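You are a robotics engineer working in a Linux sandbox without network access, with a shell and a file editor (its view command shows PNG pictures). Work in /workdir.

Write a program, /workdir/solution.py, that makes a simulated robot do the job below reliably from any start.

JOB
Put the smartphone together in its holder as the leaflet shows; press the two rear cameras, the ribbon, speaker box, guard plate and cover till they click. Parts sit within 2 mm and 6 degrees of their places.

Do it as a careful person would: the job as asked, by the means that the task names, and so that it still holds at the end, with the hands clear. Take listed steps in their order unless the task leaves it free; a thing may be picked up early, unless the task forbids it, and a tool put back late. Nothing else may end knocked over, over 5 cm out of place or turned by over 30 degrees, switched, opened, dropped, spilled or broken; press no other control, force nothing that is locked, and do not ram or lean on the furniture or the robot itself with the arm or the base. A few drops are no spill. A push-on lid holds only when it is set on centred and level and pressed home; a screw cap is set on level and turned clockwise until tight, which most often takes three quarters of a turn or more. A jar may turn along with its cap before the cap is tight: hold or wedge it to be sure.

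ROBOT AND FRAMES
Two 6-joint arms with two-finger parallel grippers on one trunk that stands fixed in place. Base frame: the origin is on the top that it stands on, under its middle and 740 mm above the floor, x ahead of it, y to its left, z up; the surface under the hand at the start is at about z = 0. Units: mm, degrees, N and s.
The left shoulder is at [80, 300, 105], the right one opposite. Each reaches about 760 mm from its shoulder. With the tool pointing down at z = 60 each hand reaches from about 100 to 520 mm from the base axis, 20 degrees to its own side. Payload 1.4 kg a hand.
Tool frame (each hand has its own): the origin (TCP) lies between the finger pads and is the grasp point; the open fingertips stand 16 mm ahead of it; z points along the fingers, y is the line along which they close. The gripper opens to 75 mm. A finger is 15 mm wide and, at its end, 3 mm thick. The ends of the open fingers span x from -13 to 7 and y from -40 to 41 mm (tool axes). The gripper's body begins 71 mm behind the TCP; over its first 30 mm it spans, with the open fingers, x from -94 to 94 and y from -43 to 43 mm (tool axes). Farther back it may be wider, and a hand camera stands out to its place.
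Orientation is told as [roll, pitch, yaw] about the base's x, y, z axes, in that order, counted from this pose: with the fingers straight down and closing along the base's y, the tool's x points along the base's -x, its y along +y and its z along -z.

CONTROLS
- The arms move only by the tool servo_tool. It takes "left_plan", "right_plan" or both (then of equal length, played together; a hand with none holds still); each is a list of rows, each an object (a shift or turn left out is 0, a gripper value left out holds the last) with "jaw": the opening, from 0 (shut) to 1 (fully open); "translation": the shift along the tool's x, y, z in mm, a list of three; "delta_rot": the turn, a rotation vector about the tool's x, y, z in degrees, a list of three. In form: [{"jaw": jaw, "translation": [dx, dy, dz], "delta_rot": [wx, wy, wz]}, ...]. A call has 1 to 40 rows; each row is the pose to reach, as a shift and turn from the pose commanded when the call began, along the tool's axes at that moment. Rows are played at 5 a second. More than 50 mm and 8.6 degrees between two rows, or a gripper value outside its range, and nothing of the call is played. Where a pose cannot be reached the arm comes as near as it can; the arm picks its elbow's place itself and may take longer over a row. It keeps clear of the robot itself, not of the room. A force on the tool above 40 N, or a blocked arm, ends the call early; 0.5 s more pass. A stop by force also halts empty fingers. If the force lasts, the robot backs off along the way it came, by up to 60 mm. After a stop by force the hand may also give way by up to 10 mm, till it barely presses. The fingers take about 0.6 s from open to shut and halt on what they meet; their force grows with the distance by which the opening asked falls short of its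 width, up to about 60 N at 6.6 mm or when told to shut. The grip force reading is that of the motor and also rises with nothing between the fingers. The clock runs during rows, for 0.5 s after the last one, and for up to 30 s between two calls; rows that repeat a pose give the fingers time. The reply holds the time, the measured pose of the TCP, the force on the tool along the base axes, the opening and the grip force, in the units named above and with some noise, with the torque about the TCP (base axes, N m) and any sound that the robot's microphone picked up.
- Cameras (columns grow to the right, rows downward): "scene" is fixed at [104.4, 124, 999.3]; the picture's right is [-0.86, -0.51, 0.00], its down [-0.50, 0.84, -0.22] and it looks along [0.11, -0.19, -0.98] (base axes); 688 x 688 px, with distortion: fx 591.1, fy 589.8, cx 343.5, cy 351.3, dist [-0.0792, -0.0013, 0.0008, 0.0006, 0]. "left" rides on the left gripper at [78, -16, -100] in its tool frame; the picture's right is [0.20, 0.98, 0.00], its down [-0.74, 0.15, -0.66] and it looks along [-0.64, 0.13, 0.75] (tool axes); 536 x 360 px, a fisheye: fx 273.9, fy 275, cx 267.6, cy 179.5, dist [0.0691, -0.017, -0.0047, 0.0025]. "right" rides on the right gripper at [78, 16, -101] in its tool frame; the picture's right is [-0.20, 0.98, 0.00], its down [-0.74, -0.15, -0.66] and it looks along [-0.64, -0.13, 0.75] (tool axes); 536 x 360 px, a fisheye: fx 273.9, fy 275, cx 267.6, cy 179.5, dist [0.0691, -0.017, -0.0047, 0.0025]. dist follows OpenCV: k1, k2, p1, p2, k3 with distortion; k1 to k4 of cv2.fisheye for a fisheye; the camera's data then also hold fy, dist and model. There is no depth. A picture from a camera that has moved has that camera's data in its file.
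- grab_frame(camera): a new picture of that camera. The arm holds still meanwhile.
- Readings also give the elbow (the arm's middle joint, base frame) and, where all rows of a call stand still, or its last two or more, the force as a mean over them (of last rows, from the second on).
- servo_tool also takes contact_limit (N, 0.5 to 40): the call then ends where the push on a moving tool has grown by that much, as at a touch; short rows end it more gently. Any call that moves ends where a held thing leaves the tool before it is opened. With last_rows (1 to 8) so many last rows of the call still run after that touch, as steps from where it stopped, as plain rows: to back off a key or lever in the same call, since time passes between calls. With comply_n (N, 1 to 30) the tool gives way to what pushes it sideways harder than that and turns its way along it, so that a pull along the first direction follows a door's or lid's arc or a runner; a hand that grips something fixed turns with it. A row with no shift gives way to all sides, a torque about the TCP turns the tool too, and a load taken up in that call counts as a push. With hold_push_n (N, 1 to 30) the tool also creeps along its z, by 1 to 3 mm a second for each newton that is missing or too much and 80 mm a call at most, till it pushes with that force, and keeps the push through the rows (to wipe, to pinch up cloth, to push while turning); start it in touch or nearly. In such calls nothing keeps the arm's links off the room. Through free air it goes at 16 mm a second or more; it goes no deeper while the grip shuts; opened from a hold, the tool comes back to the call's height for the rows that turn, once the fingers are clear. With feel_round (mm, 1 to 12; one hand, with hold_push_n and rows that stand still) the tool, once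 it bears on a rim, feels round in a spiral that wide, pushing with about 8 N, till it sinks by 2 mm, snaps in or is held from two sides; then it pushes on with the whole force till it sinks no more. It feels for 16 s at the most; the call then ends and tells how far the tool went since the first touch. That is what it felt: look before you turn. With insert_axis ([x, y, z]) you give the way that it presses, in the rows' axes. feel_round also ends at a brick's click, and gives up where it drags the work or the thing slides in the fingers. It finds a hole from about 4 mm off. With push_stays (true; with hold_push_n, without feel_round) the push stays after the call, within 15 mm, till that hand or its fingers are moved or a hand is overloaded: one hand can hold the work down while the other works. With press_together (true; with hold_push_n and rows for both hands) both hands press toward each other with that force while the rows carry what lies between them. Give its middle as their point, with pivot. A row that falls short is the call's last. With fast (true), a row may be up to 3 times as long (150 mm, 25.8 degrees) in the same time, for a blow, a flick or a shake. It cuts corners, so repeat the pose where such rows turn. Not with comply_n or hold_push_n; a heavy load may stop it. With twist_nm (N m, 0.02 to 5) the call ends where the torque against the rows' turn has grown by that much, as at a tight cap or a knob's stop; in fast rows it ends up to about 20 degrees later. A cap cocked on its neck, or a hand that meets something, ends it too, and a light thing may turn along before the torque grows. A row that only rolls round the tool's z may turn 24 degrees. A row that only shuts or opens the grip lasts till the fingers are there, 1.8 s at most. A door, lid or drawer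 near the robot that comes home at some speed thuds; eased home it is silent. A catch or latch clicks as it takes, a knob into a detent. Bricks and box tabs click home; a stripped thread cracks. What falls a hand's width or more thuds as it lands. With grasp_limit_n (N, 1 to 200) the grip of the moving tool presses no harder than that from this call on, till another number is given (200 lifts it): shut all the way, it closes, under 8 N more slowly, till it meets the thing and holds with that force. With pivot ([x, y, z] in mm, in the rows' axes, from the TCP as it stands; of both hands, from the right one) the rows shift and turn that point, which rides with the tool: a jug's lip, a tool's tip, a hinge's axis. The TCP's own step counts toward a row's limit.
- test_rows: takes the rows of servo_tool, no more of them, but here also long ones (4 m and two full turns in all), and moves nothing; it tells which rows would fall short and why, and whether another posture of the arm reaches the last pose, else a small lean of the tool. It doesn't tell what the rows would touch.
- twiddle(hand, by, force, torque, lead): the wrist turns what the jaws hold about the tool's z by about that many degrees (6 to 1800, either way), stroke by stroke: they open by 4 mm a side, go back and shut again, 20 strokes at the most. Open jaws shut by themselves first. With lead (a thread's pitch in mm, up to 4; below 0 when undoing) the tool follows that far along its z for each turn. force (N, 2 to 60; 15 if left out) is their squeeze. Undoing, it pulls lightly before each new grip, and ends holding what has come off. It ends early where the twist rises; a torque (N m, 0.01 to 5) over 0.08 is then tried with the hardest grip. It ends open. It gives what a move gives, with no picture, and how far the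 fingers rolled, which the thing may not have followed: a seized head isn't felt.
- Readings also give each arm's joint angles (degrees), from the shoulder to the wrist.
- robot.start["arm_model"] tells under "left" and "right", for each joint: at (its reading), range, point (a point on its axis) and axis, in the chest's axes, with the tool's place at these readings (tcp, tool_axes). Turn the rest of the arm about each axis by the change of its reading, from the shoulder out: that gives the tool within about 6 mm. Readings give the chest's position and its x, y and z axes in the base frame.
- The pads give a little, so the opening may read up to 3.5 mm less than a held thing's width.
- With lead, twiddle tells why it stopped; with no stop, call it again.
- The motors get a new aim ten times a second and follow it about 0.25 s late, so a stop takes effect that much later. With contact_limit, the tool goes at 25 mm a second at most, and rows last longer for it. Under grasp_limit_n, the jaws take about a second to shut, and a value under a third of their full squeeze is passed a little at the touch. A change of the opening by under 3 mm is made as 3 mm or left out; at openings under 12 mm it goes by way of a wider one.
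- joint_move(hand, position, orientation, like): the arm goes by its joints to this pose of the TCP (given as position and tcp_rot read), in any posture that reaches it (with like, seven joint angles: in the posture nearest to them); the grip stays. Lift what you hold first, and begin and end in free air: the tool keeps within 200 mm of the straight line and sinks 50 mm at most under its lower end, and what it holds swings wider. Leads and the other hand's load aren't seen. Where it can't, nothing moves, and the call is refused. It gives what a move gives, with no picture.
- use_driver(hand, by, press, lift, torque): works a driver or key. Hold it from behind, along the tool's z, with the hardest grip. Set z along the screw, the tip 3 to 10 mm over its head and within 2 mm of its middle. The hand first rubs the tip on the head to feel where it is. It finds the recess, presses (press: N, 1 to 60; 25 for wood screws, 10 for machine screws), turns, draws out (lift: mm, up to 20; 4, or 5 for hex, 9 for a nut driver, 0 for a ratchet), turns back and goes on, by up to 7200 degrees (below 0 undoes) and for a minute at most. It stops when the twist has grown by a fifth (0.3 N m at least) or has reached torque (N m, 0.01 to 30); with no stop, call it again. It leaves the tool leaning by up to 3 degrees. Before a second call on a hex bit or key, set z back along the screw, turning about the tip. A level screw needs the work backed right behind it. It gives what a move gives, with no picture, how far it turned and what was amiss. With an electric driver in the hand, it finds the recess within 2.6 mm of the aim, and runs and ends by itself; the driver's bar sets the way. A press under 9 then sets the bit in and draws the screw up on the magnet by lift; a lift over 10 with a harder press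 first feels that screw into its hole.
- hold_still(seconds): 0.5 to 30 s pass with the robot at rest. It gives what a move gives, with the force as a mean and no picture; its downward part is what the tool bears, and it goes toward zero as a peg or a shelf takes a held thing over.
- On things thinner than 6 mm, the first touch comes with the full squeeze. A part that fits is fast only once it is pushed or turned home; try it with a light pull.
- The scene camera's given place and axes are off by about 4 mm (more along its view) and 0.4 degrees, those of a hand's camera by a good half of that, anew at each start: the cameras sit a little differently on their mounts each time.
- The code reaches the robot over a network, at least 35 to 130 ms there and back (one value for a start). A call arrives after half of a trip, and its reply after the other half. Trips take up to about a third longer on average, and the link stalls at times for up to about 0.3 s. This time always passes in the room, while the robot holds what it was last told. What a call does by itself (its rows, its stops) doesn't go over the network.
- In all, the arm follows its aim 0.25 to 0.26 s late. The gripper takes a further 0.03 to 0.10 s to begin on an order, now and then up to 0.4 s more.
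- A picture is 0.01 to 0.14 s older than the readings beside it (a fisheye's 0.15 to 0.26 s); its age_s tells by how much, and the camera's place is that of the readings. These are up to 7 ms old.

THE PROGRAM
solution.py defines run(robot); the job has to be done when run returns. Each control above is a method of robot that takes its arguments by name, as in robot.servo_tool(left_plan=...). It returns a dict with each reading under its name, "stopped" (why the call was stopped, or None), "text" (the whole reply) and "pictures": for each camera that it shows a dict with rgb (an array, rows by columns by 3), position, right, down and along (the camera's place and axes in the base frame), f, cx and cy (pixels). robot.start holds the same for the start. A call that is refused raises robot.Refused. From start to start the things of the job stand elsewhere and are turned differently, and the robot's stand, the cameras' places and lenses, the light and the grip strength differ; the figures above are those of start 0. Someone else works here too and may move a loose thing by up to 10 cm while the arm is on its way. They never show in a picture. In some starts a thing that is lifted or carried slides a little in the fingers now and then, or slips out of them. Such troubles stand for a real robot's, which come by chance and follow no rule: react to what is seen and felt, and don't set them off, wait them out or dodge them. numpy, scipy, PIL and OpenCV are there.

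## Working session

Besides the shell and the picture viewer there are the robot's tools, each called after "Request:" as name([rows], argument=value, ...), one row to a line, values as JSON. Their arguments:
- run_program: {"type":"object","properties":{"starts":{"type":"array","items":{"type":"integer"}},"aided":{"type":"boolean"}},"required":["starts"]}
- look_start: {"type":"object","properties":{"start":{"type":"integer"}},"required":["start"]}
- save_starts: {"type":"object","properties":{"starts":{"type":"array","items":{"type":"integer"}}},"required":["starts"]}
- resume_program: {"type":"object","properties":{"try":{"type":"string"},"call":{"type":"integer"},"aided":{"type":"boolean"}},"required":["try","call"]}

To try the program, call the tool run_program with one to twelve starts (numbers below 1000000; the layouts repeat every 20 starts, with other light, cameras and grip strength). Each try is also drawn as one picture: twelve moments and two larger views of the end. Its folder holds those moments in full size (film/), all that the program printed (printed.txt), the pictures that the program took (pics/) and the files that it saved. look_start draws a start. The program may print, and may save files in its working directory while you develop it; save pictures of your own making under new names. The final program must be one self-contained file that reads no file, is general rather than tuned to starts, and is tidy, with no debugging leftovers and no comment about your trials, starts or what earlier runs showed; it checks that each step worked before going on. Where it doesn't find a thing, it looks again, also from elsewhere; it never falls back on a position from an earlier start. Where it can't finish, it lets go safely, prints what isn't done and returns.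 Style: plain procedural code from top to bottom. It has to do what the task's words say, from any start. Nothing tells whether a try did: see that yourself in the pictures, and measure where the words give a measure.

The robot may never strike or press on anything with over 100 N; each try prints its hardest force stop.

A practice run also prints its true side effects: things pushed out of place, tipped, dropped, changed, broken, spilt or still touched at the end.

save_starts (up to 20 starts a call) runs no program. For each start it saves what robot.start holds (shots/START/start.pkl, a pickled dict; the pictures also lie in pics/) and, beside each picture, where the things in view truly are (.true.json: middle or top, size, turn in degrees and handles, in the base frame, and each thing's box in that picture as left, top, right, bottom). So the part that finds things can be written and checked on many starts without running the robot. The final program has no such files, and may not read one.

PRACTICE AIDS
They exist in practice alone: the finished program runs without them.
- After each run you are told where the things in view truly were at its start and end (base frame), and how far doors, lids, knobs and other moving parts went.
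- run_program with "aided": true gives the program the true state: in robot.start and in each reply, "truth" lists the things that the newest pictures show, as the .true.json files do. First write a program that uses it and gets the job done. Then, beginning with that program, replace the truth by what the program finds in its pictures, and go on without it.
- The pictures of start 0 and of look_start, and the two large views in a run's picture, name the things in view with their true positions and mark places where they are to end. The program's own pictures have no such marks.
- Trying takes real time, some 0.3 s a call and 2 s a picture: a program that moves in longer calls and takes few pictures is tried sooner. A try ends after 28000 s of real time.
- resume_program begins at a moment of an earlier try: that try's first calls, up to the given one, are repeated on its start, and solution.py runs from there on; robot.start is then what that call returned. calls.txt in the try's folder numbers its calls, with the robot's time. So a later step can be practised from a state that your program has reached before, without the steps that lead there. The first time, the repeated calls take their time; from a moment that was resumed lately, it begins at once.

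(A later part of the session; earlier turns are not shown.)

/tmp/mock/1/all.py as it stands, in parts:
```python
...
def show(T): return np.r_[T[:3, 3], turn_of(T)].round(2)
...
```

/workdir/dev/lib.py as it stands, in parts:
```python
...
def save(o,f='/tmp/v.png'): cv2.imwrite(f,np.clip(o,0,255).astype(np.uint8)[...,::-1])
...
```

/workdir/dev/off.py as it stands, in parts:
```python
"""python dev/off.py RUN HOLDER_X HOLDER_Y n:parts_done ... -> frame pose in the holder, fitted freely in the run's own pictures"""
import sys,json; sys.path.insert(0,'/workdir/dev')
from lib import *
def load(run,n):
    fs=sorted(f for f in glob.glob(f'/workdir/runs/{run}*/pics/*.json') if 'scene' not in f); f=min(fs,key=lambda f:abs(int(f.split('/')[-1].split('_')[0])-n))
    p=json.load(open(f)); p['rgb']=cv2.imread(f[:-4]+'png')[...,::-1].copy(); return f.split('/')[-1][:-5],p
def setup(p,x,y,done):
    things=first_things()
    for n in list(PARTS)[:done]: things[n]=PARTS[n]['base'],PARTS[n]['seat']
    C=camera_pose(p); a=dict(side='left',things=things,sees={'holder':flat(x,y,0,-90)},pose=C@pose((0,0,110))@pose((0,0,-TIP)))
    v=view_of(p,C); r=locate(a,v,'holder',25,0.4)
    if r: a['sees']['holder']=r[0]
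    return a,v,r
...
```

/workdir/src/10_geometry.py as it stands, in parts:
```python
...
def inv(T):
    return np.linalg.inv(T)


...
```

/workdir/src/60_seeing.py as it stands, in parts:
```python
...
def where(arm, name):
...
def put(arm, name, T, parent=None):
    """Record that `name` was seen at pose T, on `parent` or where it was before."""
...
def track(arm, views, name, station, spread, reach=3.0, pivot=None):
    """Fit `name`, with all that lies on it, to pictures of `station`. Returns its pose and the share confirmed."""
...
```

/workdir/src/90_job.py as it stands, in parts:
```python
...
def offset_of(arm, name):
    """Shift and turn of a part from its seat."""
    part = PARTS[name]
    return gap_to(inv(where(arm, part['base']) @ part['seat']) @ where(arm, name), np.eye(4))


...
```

View /tmp/a.png

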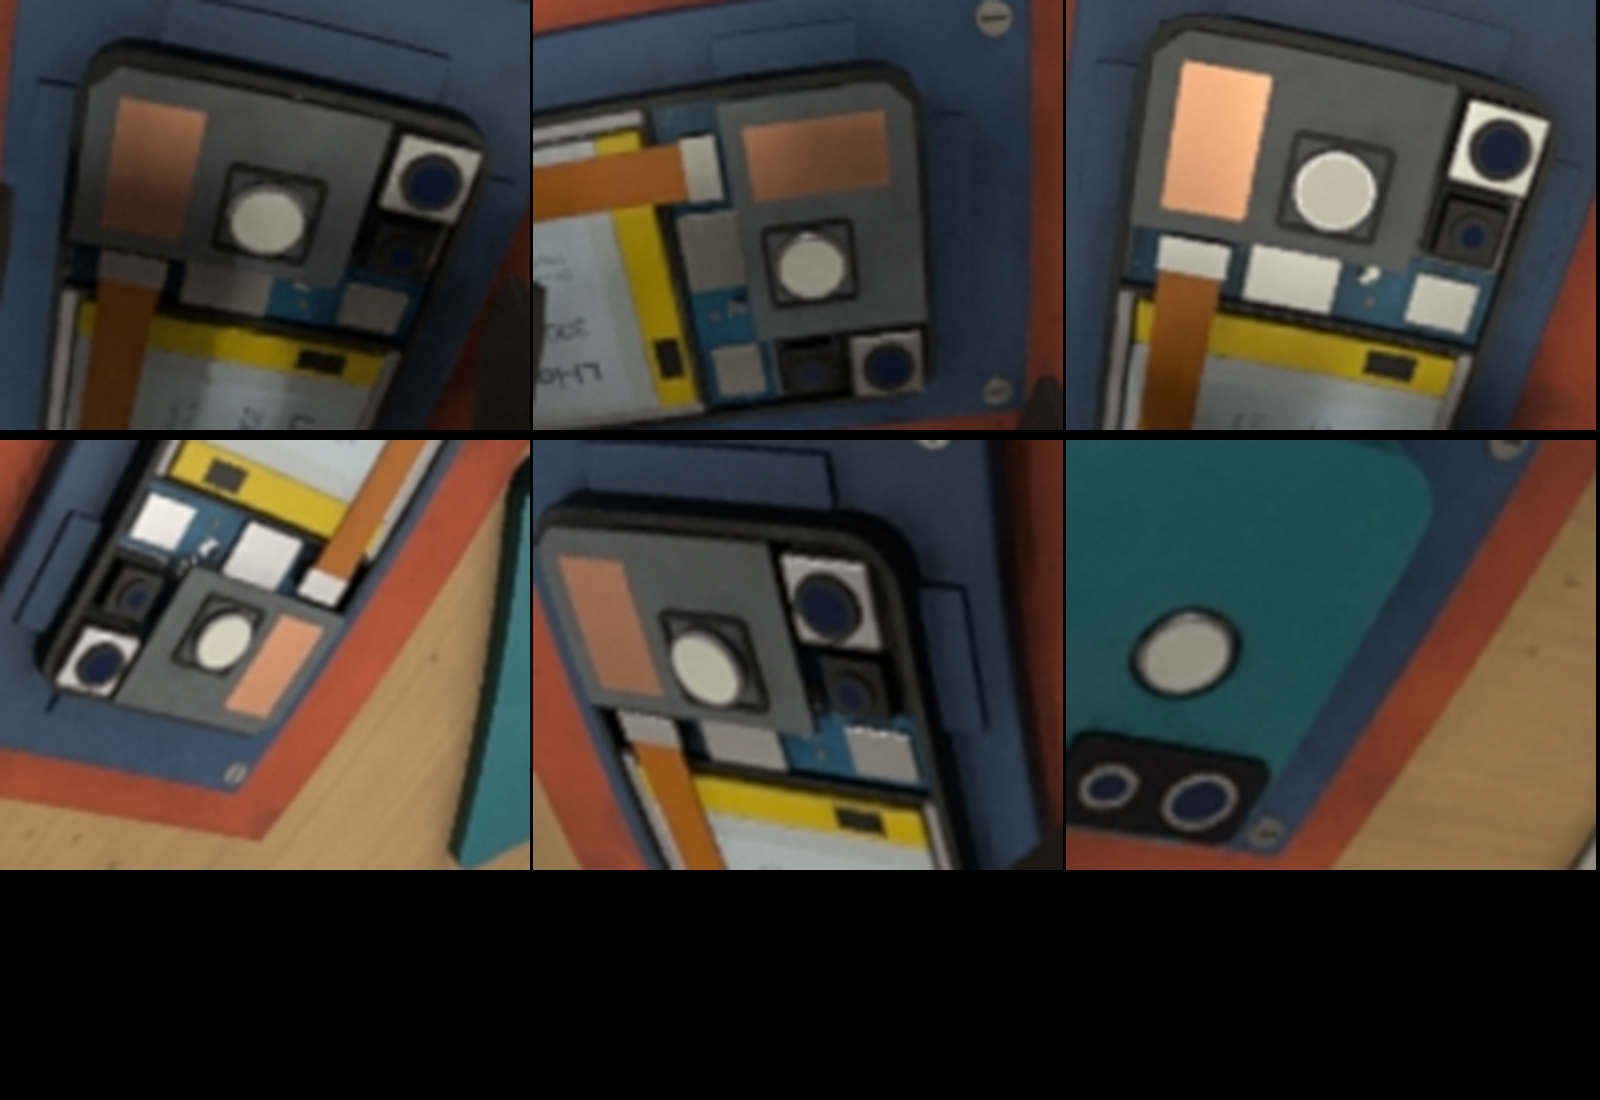

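```bash
cd /workdir && cat > dev/hts.py <<'E'
"""python dev/hts.py RUN X Y done pic,pic,... part,part -> pose of parts relative to their seats, fitted in several of the run's own pictures"""
import sys; sys.path.insert(0,'/workdir/dev')
from off import *
run,x,y,done=sys.argv[1],float(sys.argv[2]),float(sys.argv[3]),int(sys.argv[4])
views=[];A=None
for n in map(int,sys.argv[5].split(',')):
    f,p=load(run,n); a,v,r=setup(p,x,y,done)
    if not r: print(f,'none'); continue
    for _ in range(3):
        put(a,'holder',track(a,[v],'holder','holder',(1,1,1,.5,.5,.5),3)[0])
        put(a,'frame',track(a,[v],'frame','holder',(.5,.5,.01,.01,.01,.5),3)[0])
    print(f,round(r[1],2),show(a['things']['frame'][1]))
    v['camera']=inv(where(a,'frame'))@v['camera']; views.append(v); A=a
A['sees']['holder']=inv(A['things']['frame'][1])
for name in sys.argv[6].split(','):
    for _ in range(3):
        T,s=track(A,views,name,'holder',(1,1,1.5,2,2,2),3); put(A,name,T)
    print(name,round(s,2),np.round(offset_of(A,name),2))
E
python dev/hts.py 037_start718 293 59 12 529,531,558 "guard plate,finger reader,large camera,small camera,link ribbon,speaker box,pouch battery"
for s in 701 704 705 707 712; do ls runs/037_start$s/pics | grep png | tail -22 | tr '\n' ' '; echo; done; sed -n 455,500p runs/037_start718/calls.txt | tr '\n' ';'
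```

```text
529_left 0.68 [0.15 0.1  0.   0.   0.01 0.1 ]
531_left 0.77 [ 0.03  0.08  0.01  0.   -0.   -0.04]
558_left 0.69 [0.05 0.14 0.   0.   0.   0.04]
guard plate 0.78 [-0.07 -0.17  0.61  0.16  0.76  0.38]
finger reader 0.64 [-0.11 -0.29  0.59  0.09 -1.31 -0.  ]
large camera 0.95 [ 0.23  0.38 -0.51  2.57 -2.14  0.02]
small camera 0.31 [ 0.88  1.2  -1.73  3.51 -3.15 -1.16]
link ribbon 0.7 [-0.14 -0.09 -0.06 -0.81 -0.06 -0.35]
speaker box 0.83 [-0.39 -0.2   0.22  0.01 -1.96  0.29]
pouch battery 0.82 [ 0.32  0.34 -0.22  0.29 -0.46  0.06]
454_left.png 456_left.png 458_left.png 462_left.png 464_left.png 468_right.png 470_right.png 473_right.png 475_right.png 477_right.png 479_right.png 483_right.png 485_right.png 487_right.png 489_right.png 491_right.png 493_right.png 497_right.png 500_right.png 502_right.png 504_right.png 506_right.png 
714_left.png 718_left.png 720_left.png 725_right.png 727_right.png 729_right.png 731_right.png 735_right.png 737_right.png 739_right.png 741_right.png 743_right.png 745_right.png 747_right.png 749_right.png 751_right.png 755_right.png 758_right.png 760_right.png 762_right.png 764_right.png 766_right.png 
423_right.png 425_right.png 427_right.png 429_right.png 433_right.png 435_right.png 437_right.png 440_right.png 442_right.png 444_right.png 446_right.png 448_right.png 450_right.png 454_right.png 456_right.png 458_right.png 460_right.png 464_right.png 467_right.png 469_right.png 471_right.png 473_right.png 
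572_right.png 576_right.png 578_right.png 581_right.png 583_right.png 585_right.png 587_right.png 589_right.png 591_right.png 593_right.png 595_right.png 599_right.png 601_right.png 603_right.png 605_right.png 607_right.png 610_right.png 614_right.png 616_right.png 618_right.png 620_right.png 622_right.png 
523_right.png 525_right.png 527_right.png 532_right.png 534_right.png 536_right.png 540_right.png 542_right.png 544_right.png 546_right.png 548_right.png 550_right.png 552_right.png 557_right.png 559_right.png 561_right.png 563_right.png 567_right.png 569_right.png 571_right.png 573_right.png 575_right.png 
455 682.0 s servo_tool;456 683.8 s servo_tool;457 686.1 s servo_tool;458 692.5 s servo_tool;459 693.3 s joint_move;460 698.3 s servo_tool;461 698.3 s grab_frame;462 701.1 s servo_tool;463 701.2 s grab_frame;464 704.0 s servo_tool;465 704.0 s grab_frame;466 706.2 s servo_tool;467 708.4 s servo_tool;468 711.1 s servo_tool;469 711.1 s grab_frame;470 714.4 s servo_tool;471 714.4 s grab_frame;472 717.4 s servo_tool;473 717.4 s grab_frame;474 719.1 s servo_tool;475 719.2 s grab_frame;476 720.8 s servo_tool;477 722.9 s servo_tool;478 724.1 s servo_tool;479 724.1 s grab_frame;480 728.0 s servo_tool;481 728.0 s grab_frame;482 738.4 s servo_tool;483 738.4 s grab_frame;484 743.9 s servo_tool;485 743.9 s grab_frame;486 746.7 s servo_tool;487 746.8 s grab_frame;488 749.5 s servo_tool;489 749.6 s grab_frame;490 752.0 s servo_tool;491 752.0 s grab_frame;492 754.2 s servo_tool;493 756.3 s servo_tool;494 761.7 s servo_tool;495 761.8 s grab_frame;496 764.9 s servo_tool;497 765.0 s grab_frame;498 768.0 s servo_tool;499 768.1 s grab_frame;500 769.7 s servo_tool;
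```

```bash
cd /workdir && python - <<'E'
import json,glob
for s in (701,704,705,707,712):
    fs=sorted(glob.glob(f'runs/037_start{s}/pics/*.json'))[-34:]
    print(s,' '.join(f.split('/')[-1][:5]+':%d,%d,%d'%tuple(json.load(open(f))['position']) for f in fs if 'scene' not in f))
E
grep -n "PARTS = " -A32 src/80_planning.py; grep -n "def best_press" -A22 src/*
```

```text
701 418_r:287,-168,133 422_r:288,-169,145 424_r:225,-103,164 426_r:223,-83,166 428_r:222,-82,143 430_r:221,-83,135 439_l:229,131,175 441_l:229,138,146 443_l:228,138,132 445_l:229,138,132 447_l:229,138,132 451_l:221,-4,175 454_l:223,-3,148 456_l:223,-5,140 458_l:223,-3,140 462_l:224,-2,150 464_l:250,85,163 468_r:272,-109,165 470_r:462,10,168 473_r:458,7,135 475_r:457,11,123 477_r:455,11,124 479_r:454,9,124 483_r:277,-107,166 485_r:276,-108,142 487_r:276,-107,136 489_r:278,-107,135 491_r:275,-109,137 493_r:277,-108,136 497_r:277,-109,146 500_r:215,-44,162 502_r:213,-23,168 504_r:212,-21,146 506_r:210,-21,137
704 688_l:264,308,129 692_l:270,186,174 694_l:269,187,147 696_l:271,171,145 698_l:270,171,147 700_l:267,172,148 702_l:270,171,146 704_l:268,172,147 706_l:269,171,147 708_l:269,172,147 710_l:271,173,147 712_l:270,166,150 714_l:270,164,152 718_l:270,166,162 720_l:211,121,163 725_r:267,-32,147 727_r:343,13,142 729_r:343,1,108 731_r:338,2,98 735_r:277,-23,150 737_r:278,-24,125 739_r:277,-26,118 741_r:276,-26,118 743_r:278,-25,118 745_r:278,-25,118 747_r:278,-25,118 749_r:277,-25,118 751_r:277,-26,118 755_r:278,-26,129 758_r:362,42,163 760_r:333,16,173 762_r:334,15,148 764_r:334,12,143 766_r:333,12,140
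705 389_r:261,-276,133 393_r:261,-276,145 395_r:183,-314,164 398_r:203,-287,164 400_r:203,-288,139 402_r:201,-287,131 408_r:188,-137,162 410_r:190,-133,135 412_r:189,-133,124 417_r:216,-322,167 419_r:223,-315,142 421_r:222,-302,140 423_r:221,-302,140 425_r:224,-303,140 427_r:223,-303,140 429_r:223,-303,140 433_r:223,-303,152 435_r:162,-247,161 437_r:252,-213,168 440_r:317,-209,164 442_r:313,-209,128 444_r:312,-209,116 446_r:311,-209,116 448_r:312,-209,116 450_r:311,-212,117 454_r:248,-216,168 456_r:252,-217,142 458_r:244,-212,135 460_r:245,-213,134 464_r:244,-213,146 467_r:174,-253,160 469_r:191,-227,167 471_r:193,-227,142 473_r:191,-225,133
707 541_r:271,-132,142 543_r:273,-130,135 545_r:272,-131,136 551_r:269,81,170 554_r:273,66,144 556_r:271,71,132 558_r:272,70,131 560_r:272,68,131 564_r:232,-70,170 566_r:226,-74,148 568_r:220,-72,135 570_r:220,-74,134 572_r:220,-74,135 576_r:221,-74,145 578_r:248,-160,161 581_r:312,-107,164 583_r:368,-157,169 585_r:387,-143,137 587_r:389,-142,126 589_r:390,-139,125 591_r:390,-141,124 593_r:390,-141,125 595_r:389,-141,125 599_r:322,-108,160 601_r:323,-106,136 603_r:325,-106,130 605_r:324,-104,130 607_r:325,-104,130 610_r:324,-104,130 614_r:325,-104,141 616_r:232,-99,153 618_r:225,-119,171 620_r:222,-119,147 622_r:222,-122,139
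712 494_l:197,-74,134 496_l:198,-72,135 498_l:197,-72,135 500_l:198,-73,135 502_l:199,-75,135 504_l:198,-75,135 506_l:198,-74,135 510_l:198,-74,146 513_l:243,-6,163 517_r:396,-151,166 519_r:363,-105,164 521_r:359,-106,130 523_r:357,-102,120 525_r:358,-104,118 527_r:357,-103,119 532_r:406,-157,165 534_r:406,-156,135 536_r:404,-156,123 540_r:404,-156,133 542_r:341,-98,148 544_r:279,-169,164 546_r:426,2,164 548_r:427,-7,130 550_r:423,-4,118 552_r:422,-5,119 557_r:279,-159,169 559_r:278,-158,145 561_r:279,-157,140 563_r:278,-157,140 567_r:278,-158,151 569_r:216,-97,163 571_r:214,-71,166 573_r:213,-71,142 575_r:210,-71,134
6:PARTS = {
7-    'coin motor': ('frame', (58, 24.2, FLOOR), (10, 10), 0.0, 4, None),
8-    'selfie camera': ('frame', (-64.8, 8.6, FLOOR), (8, 8), 0.8, 4, None),
9-    'ear speaker': ('frame', (-64.8, -6.7, FLOOR), (8, 14), 0.8, 4, None),
10-    'socket board': ('frame', (57.9, -7.4, FLOOR), (23.7, 47), -1.1, 4, None),
11-    'motherboard': ('frame', (-43.4, -0.2, FLOOR), (31.7, 61.7), -0.8, 4, None),
12-    'small camera': ('frame', (-47.5, 23.2, FLOOR), (10, 10), 2.0, 4, (0, 0, 6.6)),
13-    'large camera': ('frame', (-62.3, 23.2, FLOOR), (12.8, 12.8), 2.5, 4, (0, 0, 7.2)),
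14-    'pouch battery': ('frame', (9.5, 0, FLOOR), (68.6, 55.6), 1.0, 3.5, None),
15-    'link ribbon': ('frame', (8.5, -19.9, 14.5), (None, 11.1), -2.0, 4.5, (0, 0, 1.4)),
16-    'guard plate': ('frame', (-54, -7.8, 14.4), (31.7, 45.4), -1.3, 3.7, (0, 0.5, 2.3)),
17-    'speaker box': ('frame', (58, 9.5, 14.2), (23.7, 42.9), -0.7, 3.9, (0, 0, 1.75)),
18-    'finger reader': ('guard plate', (4, 8, 1.1), (12.4, 12.4), 0.1, 2.5, None),
19-    'rear cover': ('frame', (0, 0, 11.2), (None, 68.9), 2.0, 6.3, (0, 0, 6.8)),
20-}
21:PARTS = {name: {'base': base, 'seat': flat(*seat), 'widths': widths, 'tips': tips, 'drop': drop, 'spot': spot}
22-         for name, (base, seat, widths, tips, drop, spot) in PARTS.items()}
23-# Where the larger parts may be held, with the jaws closing along their x and along their y: how far to the side of
24-# the middle, and how awkward that is. The boards are best taken where their chips reach to the edge, and the ribbon
25-# is too thin to hold but by its plugs.
26-HOLDS = {
27-    'socket board': ({6: 0, -12: 3, 16: 3}, {0: 1}),
28-    'motherboard': ({-3: 0, -20: 3, 9: 3}, {9: 5}),
29-    'pouch battery': ({0: 0, -15: 3, 15: 3}, {0: 0, -20: 3, 20: 3}),
30-    'link ribbon': ({}, {-42: 0.1, 42: 0.1}),
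31-    'guard plate': ({0: 0, -11: 3, 14: 3}, {0: 0, 9: 3}),
32-    'speaker box': ({0: 0, -13: 3, 10: 3}, {0: 0}),
33-    'rear cover': ({}, {offset: abs(offset) / 20 for offset in (0, -20, 20, -35, 35, -50, 50)}),
34-}
35-
36-
37-def grips_of(name):
38-    """The ways to hold a part: the tool's pose on it, the width between the jaws, and how awkward that is."""
39-    part, grips = PARTS[name], []
40-    for pitch, yaw in product((0, 12, -12, 24, 32), (0, 90, 180, 270)):
41-        axis = int(yaw % 180 == 0)
42-        for offset, awkward in HOLDS.get(name, [{0: 0}] * 2)[axis].items():
43-            point, width = flat(offset * axis, offset * (1 - axis), part['tips'], yaw), part['widths'][axis]
44-            hidden = name == 'link ribbon' and (offset > 0) == (yaw == 180)
45-            grips.append({'point': point, 'tool': point @ DOWN @ pose(turn=(0, pitch, 0)) @ pose((-2, 0, -TIP)), 'width': width,
46-                          'opening': min(width + 16, FULL_GAP), 'touch': False, 'key': (name, yaw, offset, pitch),
47-                          'cost': abs(pitch) / 6 + awkward + 3 * hidden})
48-    return grips
49-
50-
51-def fitted_grips(arm, name):
52-    """The ways to hold a part where it lies now: the fingers go no deeper than what lies round it lets them."""
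53-    if name not in arm['things'] or name in ON_REST and np.linalg.norm(gap_to(on_station(arm, name), flat(*ON_REST[name][1]))[:3]) < 3:
src/80_planning.py:136:def best_press(arms, name, spot):
src/80_planning.py-137-    """The arm and the tool's pose on a part with which it is best pressed at a spot."""
src/80_planning.py-138-    options = []
src/80_planning.py-139-    for arm in arms:
src/80_planning.py-140-        for yaw in range(0, 360, 45):
src/80_planning.py-141-            tool = flat(*spot, yaw) @ DOWN @ pose((-1.35, 0, -TIP))
src/80_planning.py-142-            turn = np.linalg.norm(gap_to(where(arm, name) @ tool, arm['pose'])[3:])
src/80_planning.py-143-            room = headroom(group(arm, 'holder', name), on_station(arm, name) @ tool, (0,), 1)
src/80_planning.py-144-            options.append((strain(arm, name, tool) + 2 * arm['parked'] + turn / 120 + 3 * max(0, 1 - room), arm, tool))
src/80_planning.py-145-    return min(options, key=lambda option: option[0])[1:]
src/80_planning.py-146-
src/80_planning.py-147-
```

```bash
cd /workdir && P="guard plate,finger reader,link ribbon,speaker box,pouch battery"; python dev/hts.py 037_start701 293 -24 12 462,464,468 "$P" ; python dev/hts.py 037_start712 293 -75 12 510,513,544 "$P"; python dev/hts.py 037_start705 243 -135 12 433,435,437 "$P";  python dev/hts.py 037_start704 293 87 12 718,720,725 "$P"; cat runs/037_start718/calls.txt | sed -n 385,432p | tr '\n' ';'
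```

```text
462_left 0.76 [ 0.05 -0.02 -0.    0.    0.   -0.08]
464_left 0.71 [ 0.05 -0.1   0.   -0.    0.   -0.16]
468_right 0.72 [ 0.06  0.02 -0.    0.   -0.01 -0.08]
guard plate 0.77 [ 0.05 -0.05 -0.11 -0.18  0.88  0.42]
finger reader 0.89 [-0.51  0.32  0.52 -1.    0.86  0.  ]
link ribbon 0.64 [-0.02 -0.04  0.06 -0.66  0.19 -0.04]
speaker box 0.81 [-0.05 -0.02 -0.14 -0.02 -1.52  0.41]
pouch battery 0.81 [ 0.05  0.04  0.14 -0.01 -0.06  0.43]
510_left none
513_left 0.65 [-0.02 -0.02  0.   -0.    0.    0.11]
544_right 0.73 [-0.06 -0.09  0.01  0.    0.    0.01]
guard plate 0.76 [ 0.12 -0.05  0.04  0.16  0.7   0.16]
finger reader 0.81 [-0.02  0.08  1.    1.58 -7.54 -0.07]
link ribbon 0.58 [ 0.08  0.04 -0.02  1.97 -0.03  0.14]
speaker box 0.68 [ 0.26 -0.03 -0.17 -0.6  -4.92 -0.32]
pouch battery 0.79 [-0.37 -0.09  0.19 -0.57 -0.46 -0.04]
433_right none
435_right none
437_right 0.52 [0. 0. 0. 0. 0. 0.]
guard plate 0.0 [0. 0. 0. 0. 0. 0.]
finger reader 0.0 [0. 0. 0. 0. 0. 0.]
link ribbon 0.0 [0. 0. 0. 0. 0. 0.]
speaker box 0.0 [0. 0. 0. 0. 0. 0.]
pouch battery 0.0 [0. 0. 0. 0. 0. 0.]
718_left 0.66 [ 0.12 -0.06 -0.   -0.   -0.    0.17]
720_left 0.75 [ 0.09 -0.03 -0.    0.    0.    0.16]
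725_right 0.75 [ 0.04  0.    0.    0.   -0.01  0.09]
guard plate 0.78 [ 0.15 -0.04 -0.05  0.    1.12  0.17]
finger reader 0.73 [ 0.23  0.01  0.21  4.32 -0.51  0.02]
link ribbon 0.67 [-0.04  0.   -0.04 -1.66  0.09 -0.26]
speaker box 0.81 [ 0.1   0.02 -0.1   0.02 -1.88 -0.07]
pouch battery 0.83 [-0.33 -0.34  0.1  -0.28 -0.23 -0.12]
385 580.4 s grab_frame;386 582.2 s servo_tool;387 582.2 s grab_frame;388 584.0 s servo_tool;389 584.1 s grab_frame;390 585.8 s servo_tool;391 585.9 s grab_frame;392 587.7 s servo_tool;393 587.7 s grab_frame;394 589.5 s servo_tool;395 589.5 s grab_frame;396 591.3 s servo_tool;397 591.4 s grab_frame;398 593.1 s servo_tool;399 593.2 s grab_frame;400 595.8 s servo_tool;401 595.8 s grab_frame;402 597.6 s servo_tool;403 597.6 s grab_frame;404 599.3 s servo_tool;405 601.3 s servo_tool;406 602.4 s servo_tool;407 602.5 s grab_frame;408 606.4 s servo_tool;409 606.4 s grab_frame;410 609.0 s servo_tool;411 609.0 s grab_frame;412 612.4 s servo_tool;413 612.4 s grab_frame;414 615.4 s servo_tool;415 615.4 s grab_frame;416 617.4 s servo_tool;417 619.2 s servo_tool;418 620.9 s servo_tool;419 623.1 s servo_tool;420 628.4 s servo_tool;421 629.1 s joint_move;422 634.9 s servo_tool;423 634.9 s grab_frame;424 637.8 s servo_tool;425 637.8 s grab_frame;426 640.6 s servo_tool;427 640.7 s grab_frame;428 642.9 s servo_tool;429 645.0 s servo_tool;430 648.4 s servo_tool;431 648.5 s grab_frame;432 651.7 s servo_tool;
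```

```bash
cd /workdir && python - <<'E'
import json,glob
fs=sorted(glob.glob(f'runs/037_start718/pics/*.json'))[-85:]
print(' '.join(f.split('/')[-1][:5]+':%d,%d,%d'%tuple(json.load(open(f))['position']) for f in fs if 'scene' not in f))
E
```

```text
370_r:251,15,138 372_r:247,12,135 374_r:248,13,132 376_r:248,12,133 378_r:247,14,133 380_r:248,13,132 382_r:249,12,133 384_r:249,12,132 386_r:248,14,134 388_r:248,13,135 391_r:249,15,134 393_r:249,15,136 395_r:247,15,135 397_r:247,14,134 401_r:249,14,147 403_r:334,4,164 405_r:313,-15,171 407_r:312,-18,145 409_r:311,-15,137 418_l:241,243,165 420_l:254,246,136 422_l:252,247,124 426_l:200,97,168 429_l:204,97,142 431_l:203,100,132 433_l:202,101,133 435_l:203,99,132 437_l:203,100,132 439_l:203,100,133 441_l:203,100,132 443_l:203,100,133 445_l:202,100,133 447_l:203,100,134 449_l:204,101,135 453_l:204,100,145 455_l:244,175,165 458_l:269,182,168 460_l:269,181,144 462_l:267,181,135 470_r:225,-305,165 472_r:228,-302,138 474_r:228,-302,126 479_r:279,-75,165 481_r:282,-76,143 483_r:285,-75,136 485_r:285,-76,137 487_r:286,-76,136 489_r:285,-75,136 493_r:286,-76,147 495_r:367,-43,163 497_r:344,-66,168 499_r:343,-69,142 502_r:342,-66,136 510_l:218,318,164 512_l:223,308,139 514_l:222,308,126 518_l:272,175,169 521_l:274,175,145 523_l:275,178,134 525_l:274,178,134 529_l:275,179,145 531_l:214,112,164 533_l:429,42,167 535_l:82,126,164 537_l:81,132,131 539_l:80,131,117 542_l:80,133,117 546_l:427,53,164 548_l:425,50,134 550_l:425,49,125 554_l:425,50,135 556_l:344,82,150 558_l:276,140,162 560_l:403,193,161 562_l:401,199,132 565_l:400,201,117 569_l:275,125,166 571_l:275,129,139 573_l:272,127,136 575_l:273,128,136 579_l:273,129,147 581_l:213,62,162 583_l:212,42,168 585_l:211,42,145 587_l:209,43,136
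```

```bash
cd /workdir && P="guard plate,link ribbon,pouch battery"; echo before press; python dev/hts.py 037_start718 293 59 10 453,455,458 "$P" | tail -3; echo after guard press;  python dev/hts.py 037_start718 293 59 10 479,481 "$P" | tail -3; python dev/hts.py 037_start718 293 59 11 493,495,497 "$P" | tail -3; echo after speaker press; python dev/hts.py 037_start718 293 59 11 518,521 "$P" | tail -3
python - <<'E'
from PIL import Image
W=Image.new('RGB',(536*3,360*4))
for i,n in enumerate('426_left 431_left 437_left 443_left 447_left 449_left 453_left 455_left 458_left 460_left 462_left 495_right'.split()):
    W.paste(Image.open(f'runs/037_start718/pics/{n}.png').crop((134,30,402,210)).resize((536,360),Image.LANCZOS),(536*(i%3),360*(i//3)))
W.save('/tmp/a.png')
E
```

```text
before press
guard plate 0.87 [ 0.01 -0.06  0.8   0.86  1.27  0.4 ]
link ribbon 0.83 [-0.12 -0.12 -0.23 -0.2   0.14 -0.24]
pouch battery 0.71 [ 0.08  0.85 -0.11  2.87 -0.17  1.11]
after guard press
guard plate 0.67 [-0.57 -0.36  0.82  1.06  0.8   0.38]
link ribbon 0.27 [-0.39 -0.19 -0.2  -0.49  0.4  -0.34]
pouch battery 0.43 [-1.82  0.38 -0.91  0.8  -1.66 -0.28]
guard plate 0.42 [ 0.53 -0.3   1.45  0.93  0.74  0.84]
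link ribbon 0.64 [-0.14 -0.16 -0.24  1.61  0.22 -0.28]
pouch battery 0.74 [ 0.29  0.17 -0.02  0.23  0.03  0.08]
after speaker press
guard plate 0.79 [-0.01 -0.09  0.42 -0.41  1.   -0.15]
link ribbon 0.35 [-0.27 -0.22  0.82  0.08 -1.06 -0.5 ]
pouch battery 0.33 [ 0.63  0.27 -0.55  0.53 -0.48 -0.01]
```

View /tmp/a.png

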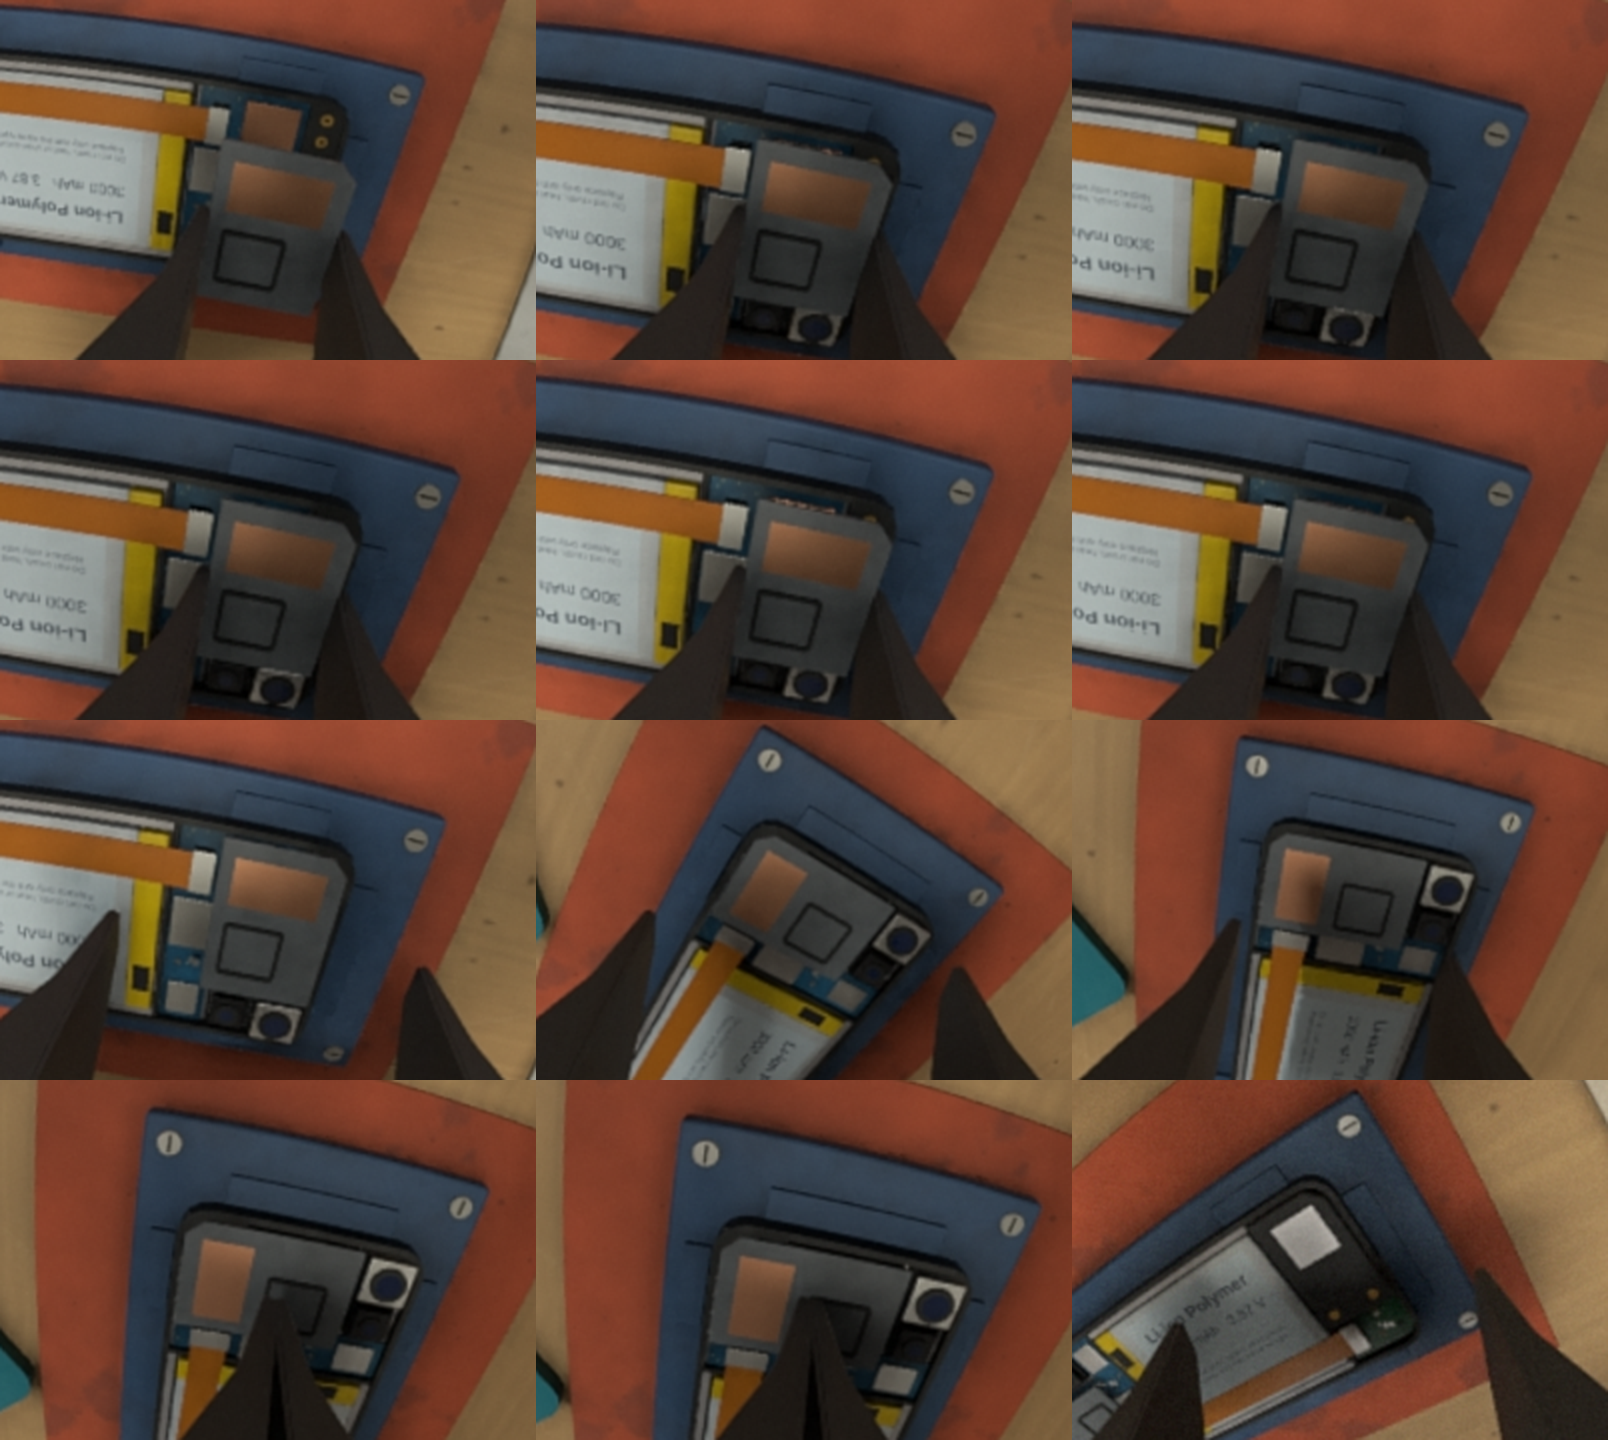

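```bash
cd /workdir && python - <<'E'
import json,glob
fs=sorted(glob.glob(f'runs/037_start718/pics/*.json'))[:-85]
print(' '.join(f.split('/')[-1][:5]+':%d,%d,%d'%tuple(json.load(open(f))['position']) for f in fs if 'scene' not in f))
E
```

```text
000_l:320,279,217 000_r:322,-279,224 003_l:146,399,230 007_r:147,-397,231 010_r:187,-194,216 015_l:197,283,215 022_l:238,93,213 029_l:110,141,216 035_r:193,-198,216 038_r:243,-221,166 040_r:246,-220,139 043_r:246,-218,127 045_r:246,-218,127 047_r:246,-216,127 049_r:246,-216,127 055_r:237,10,166 057_r:242,20,141 060_r:235,20,130 065_r:236,20,141 067_r:273,-63,158 073_l:209,371,164 075_l:212,364,139 078_l:212,364,127 080_l:210,367,127 082_l:212,366,128 085_l:209,365,128 090_l:289,195,162 092_l:285,195,139 094_l:285,193,134 097_l:284,192,134 099_l:284,192,134 101_l:287,193,134 106_l:286,193,144 108_l:223,130,160 111_l:201,420,163 113_l:203,421,140 115_l:203,422,130 118_l:201,422,129 120_l:201,421,130 122_l:202,422,129 127_l:268,195,162 129_l:270,193,139 132_l:273,200,125 134_l:272,200,127 136_l:272,200,127 141_l:272,201,138 143_l:208,128,159 148_r:153,-129,167 150_r:154,-134,140 152_r:154,-135,127 157_r:214,18,168 159_r:216,20,141 161_r:216,22,134 164_r:215,22,134 168_r:217,22,145 170_r:241,-62,159 175_l:239,320,166 177_l:238,329,136 179_l:237,327,123 184_l:207,85,166 186_l:208,86,138 188_l:208,84,133 190_l:209,84,132 195_l:208,85,143 197_l:251,165,160 199_l:123,235,177 202_l:130,227,154 204_l:128,227,141 206_l:129,226,141 210_l:257,84,180 213_l:258,93,155 215_l:254,92,144 217_l:255,91,144 219_l:254,92,144 221_l:254,92,144 223_l:255,93,144 225_l:255,93,144 227_l:255,93,144 230_l:255,93,144 232_l:255,93,145 234_l:254,92,144 236_l:254,93,144 238_l:254,91,144 240_l:254,92,144 242_l:254,93,145 244_l:254,92,144 247_l:255,93,144 249_l:255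,92,144 251_l:256,93,144 253_l:256,94,146 257_l:257,94,156 259_l:275,171,158 262_l:300,180,167 264_l:301,176,142 266_l:299,179,134 272_l:181,324,193 274_l:171,325,162 276_l:172,325,150 278_l:171,324,150 282_l:325,109,192 285_l:320,117,170 287_l:320,110,163 289_l:322,110,164 291_l:322,111,164 293_l:320,111,164 295_l:321,111,164 299_l:320,112,175 302_l:243,81,165 304_l:234,107,170 306_l:233,106,143 308_l:234,107,136 317_r:231,-134,167 319_r:234,-134,142 321_r:235,-134,128 323_r:235,-133,129 327_r:214,70,168 330_r:217,68,143 332_r:218,70,136 334_r:217,69,136 336_r:218,69,136 340_r:218,68,145 342_r:247,-13,161 344_r:146,-228,168 346_r:147,-233,136 349_r:148,-233,124 353_r:249,6,168 355_r:252,16,144 357_r:252,17,139 359_r:252,16,137 361_r:250,17,139 363_r:251,15,136 366_r:251,16,137 368_r:251,15,137
```

```bash
cd /workdir && python - <<'E'
from PIL import Image
W=Image.new('RGB',(536*3,360*4))
for i,n in enumerate('106_left 108_left 141_left 143_left 195_left 197_left 257_left 259_left 262_left 299_left 302_left 304_left'.split()):
    W.paste(Image.open(f'runs/037_start718/pics/{n}.png').crop((184,60,362,180)).resize((536,360),Image.LANCZOS),(536*(i%3),360*(i//3)))
W.save('/tmp/a.png')
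E
python dev/hts.py 037_start718 293 59 5 195,197,259,262 "selfie camera,ear speaker,motherboard" | tail -3
```

```text
selfie camera 0.95 [ 0.21  0.34 -0.18 -2.    3.3  -0.13]
ear speaker 0.9 [-0.16 -0.11 -0.08 -1.29 -0.02  1.05]
motherboard 0.88 [ 0.16 -0.09  0.02  0.71  0.98 -0.04]
```

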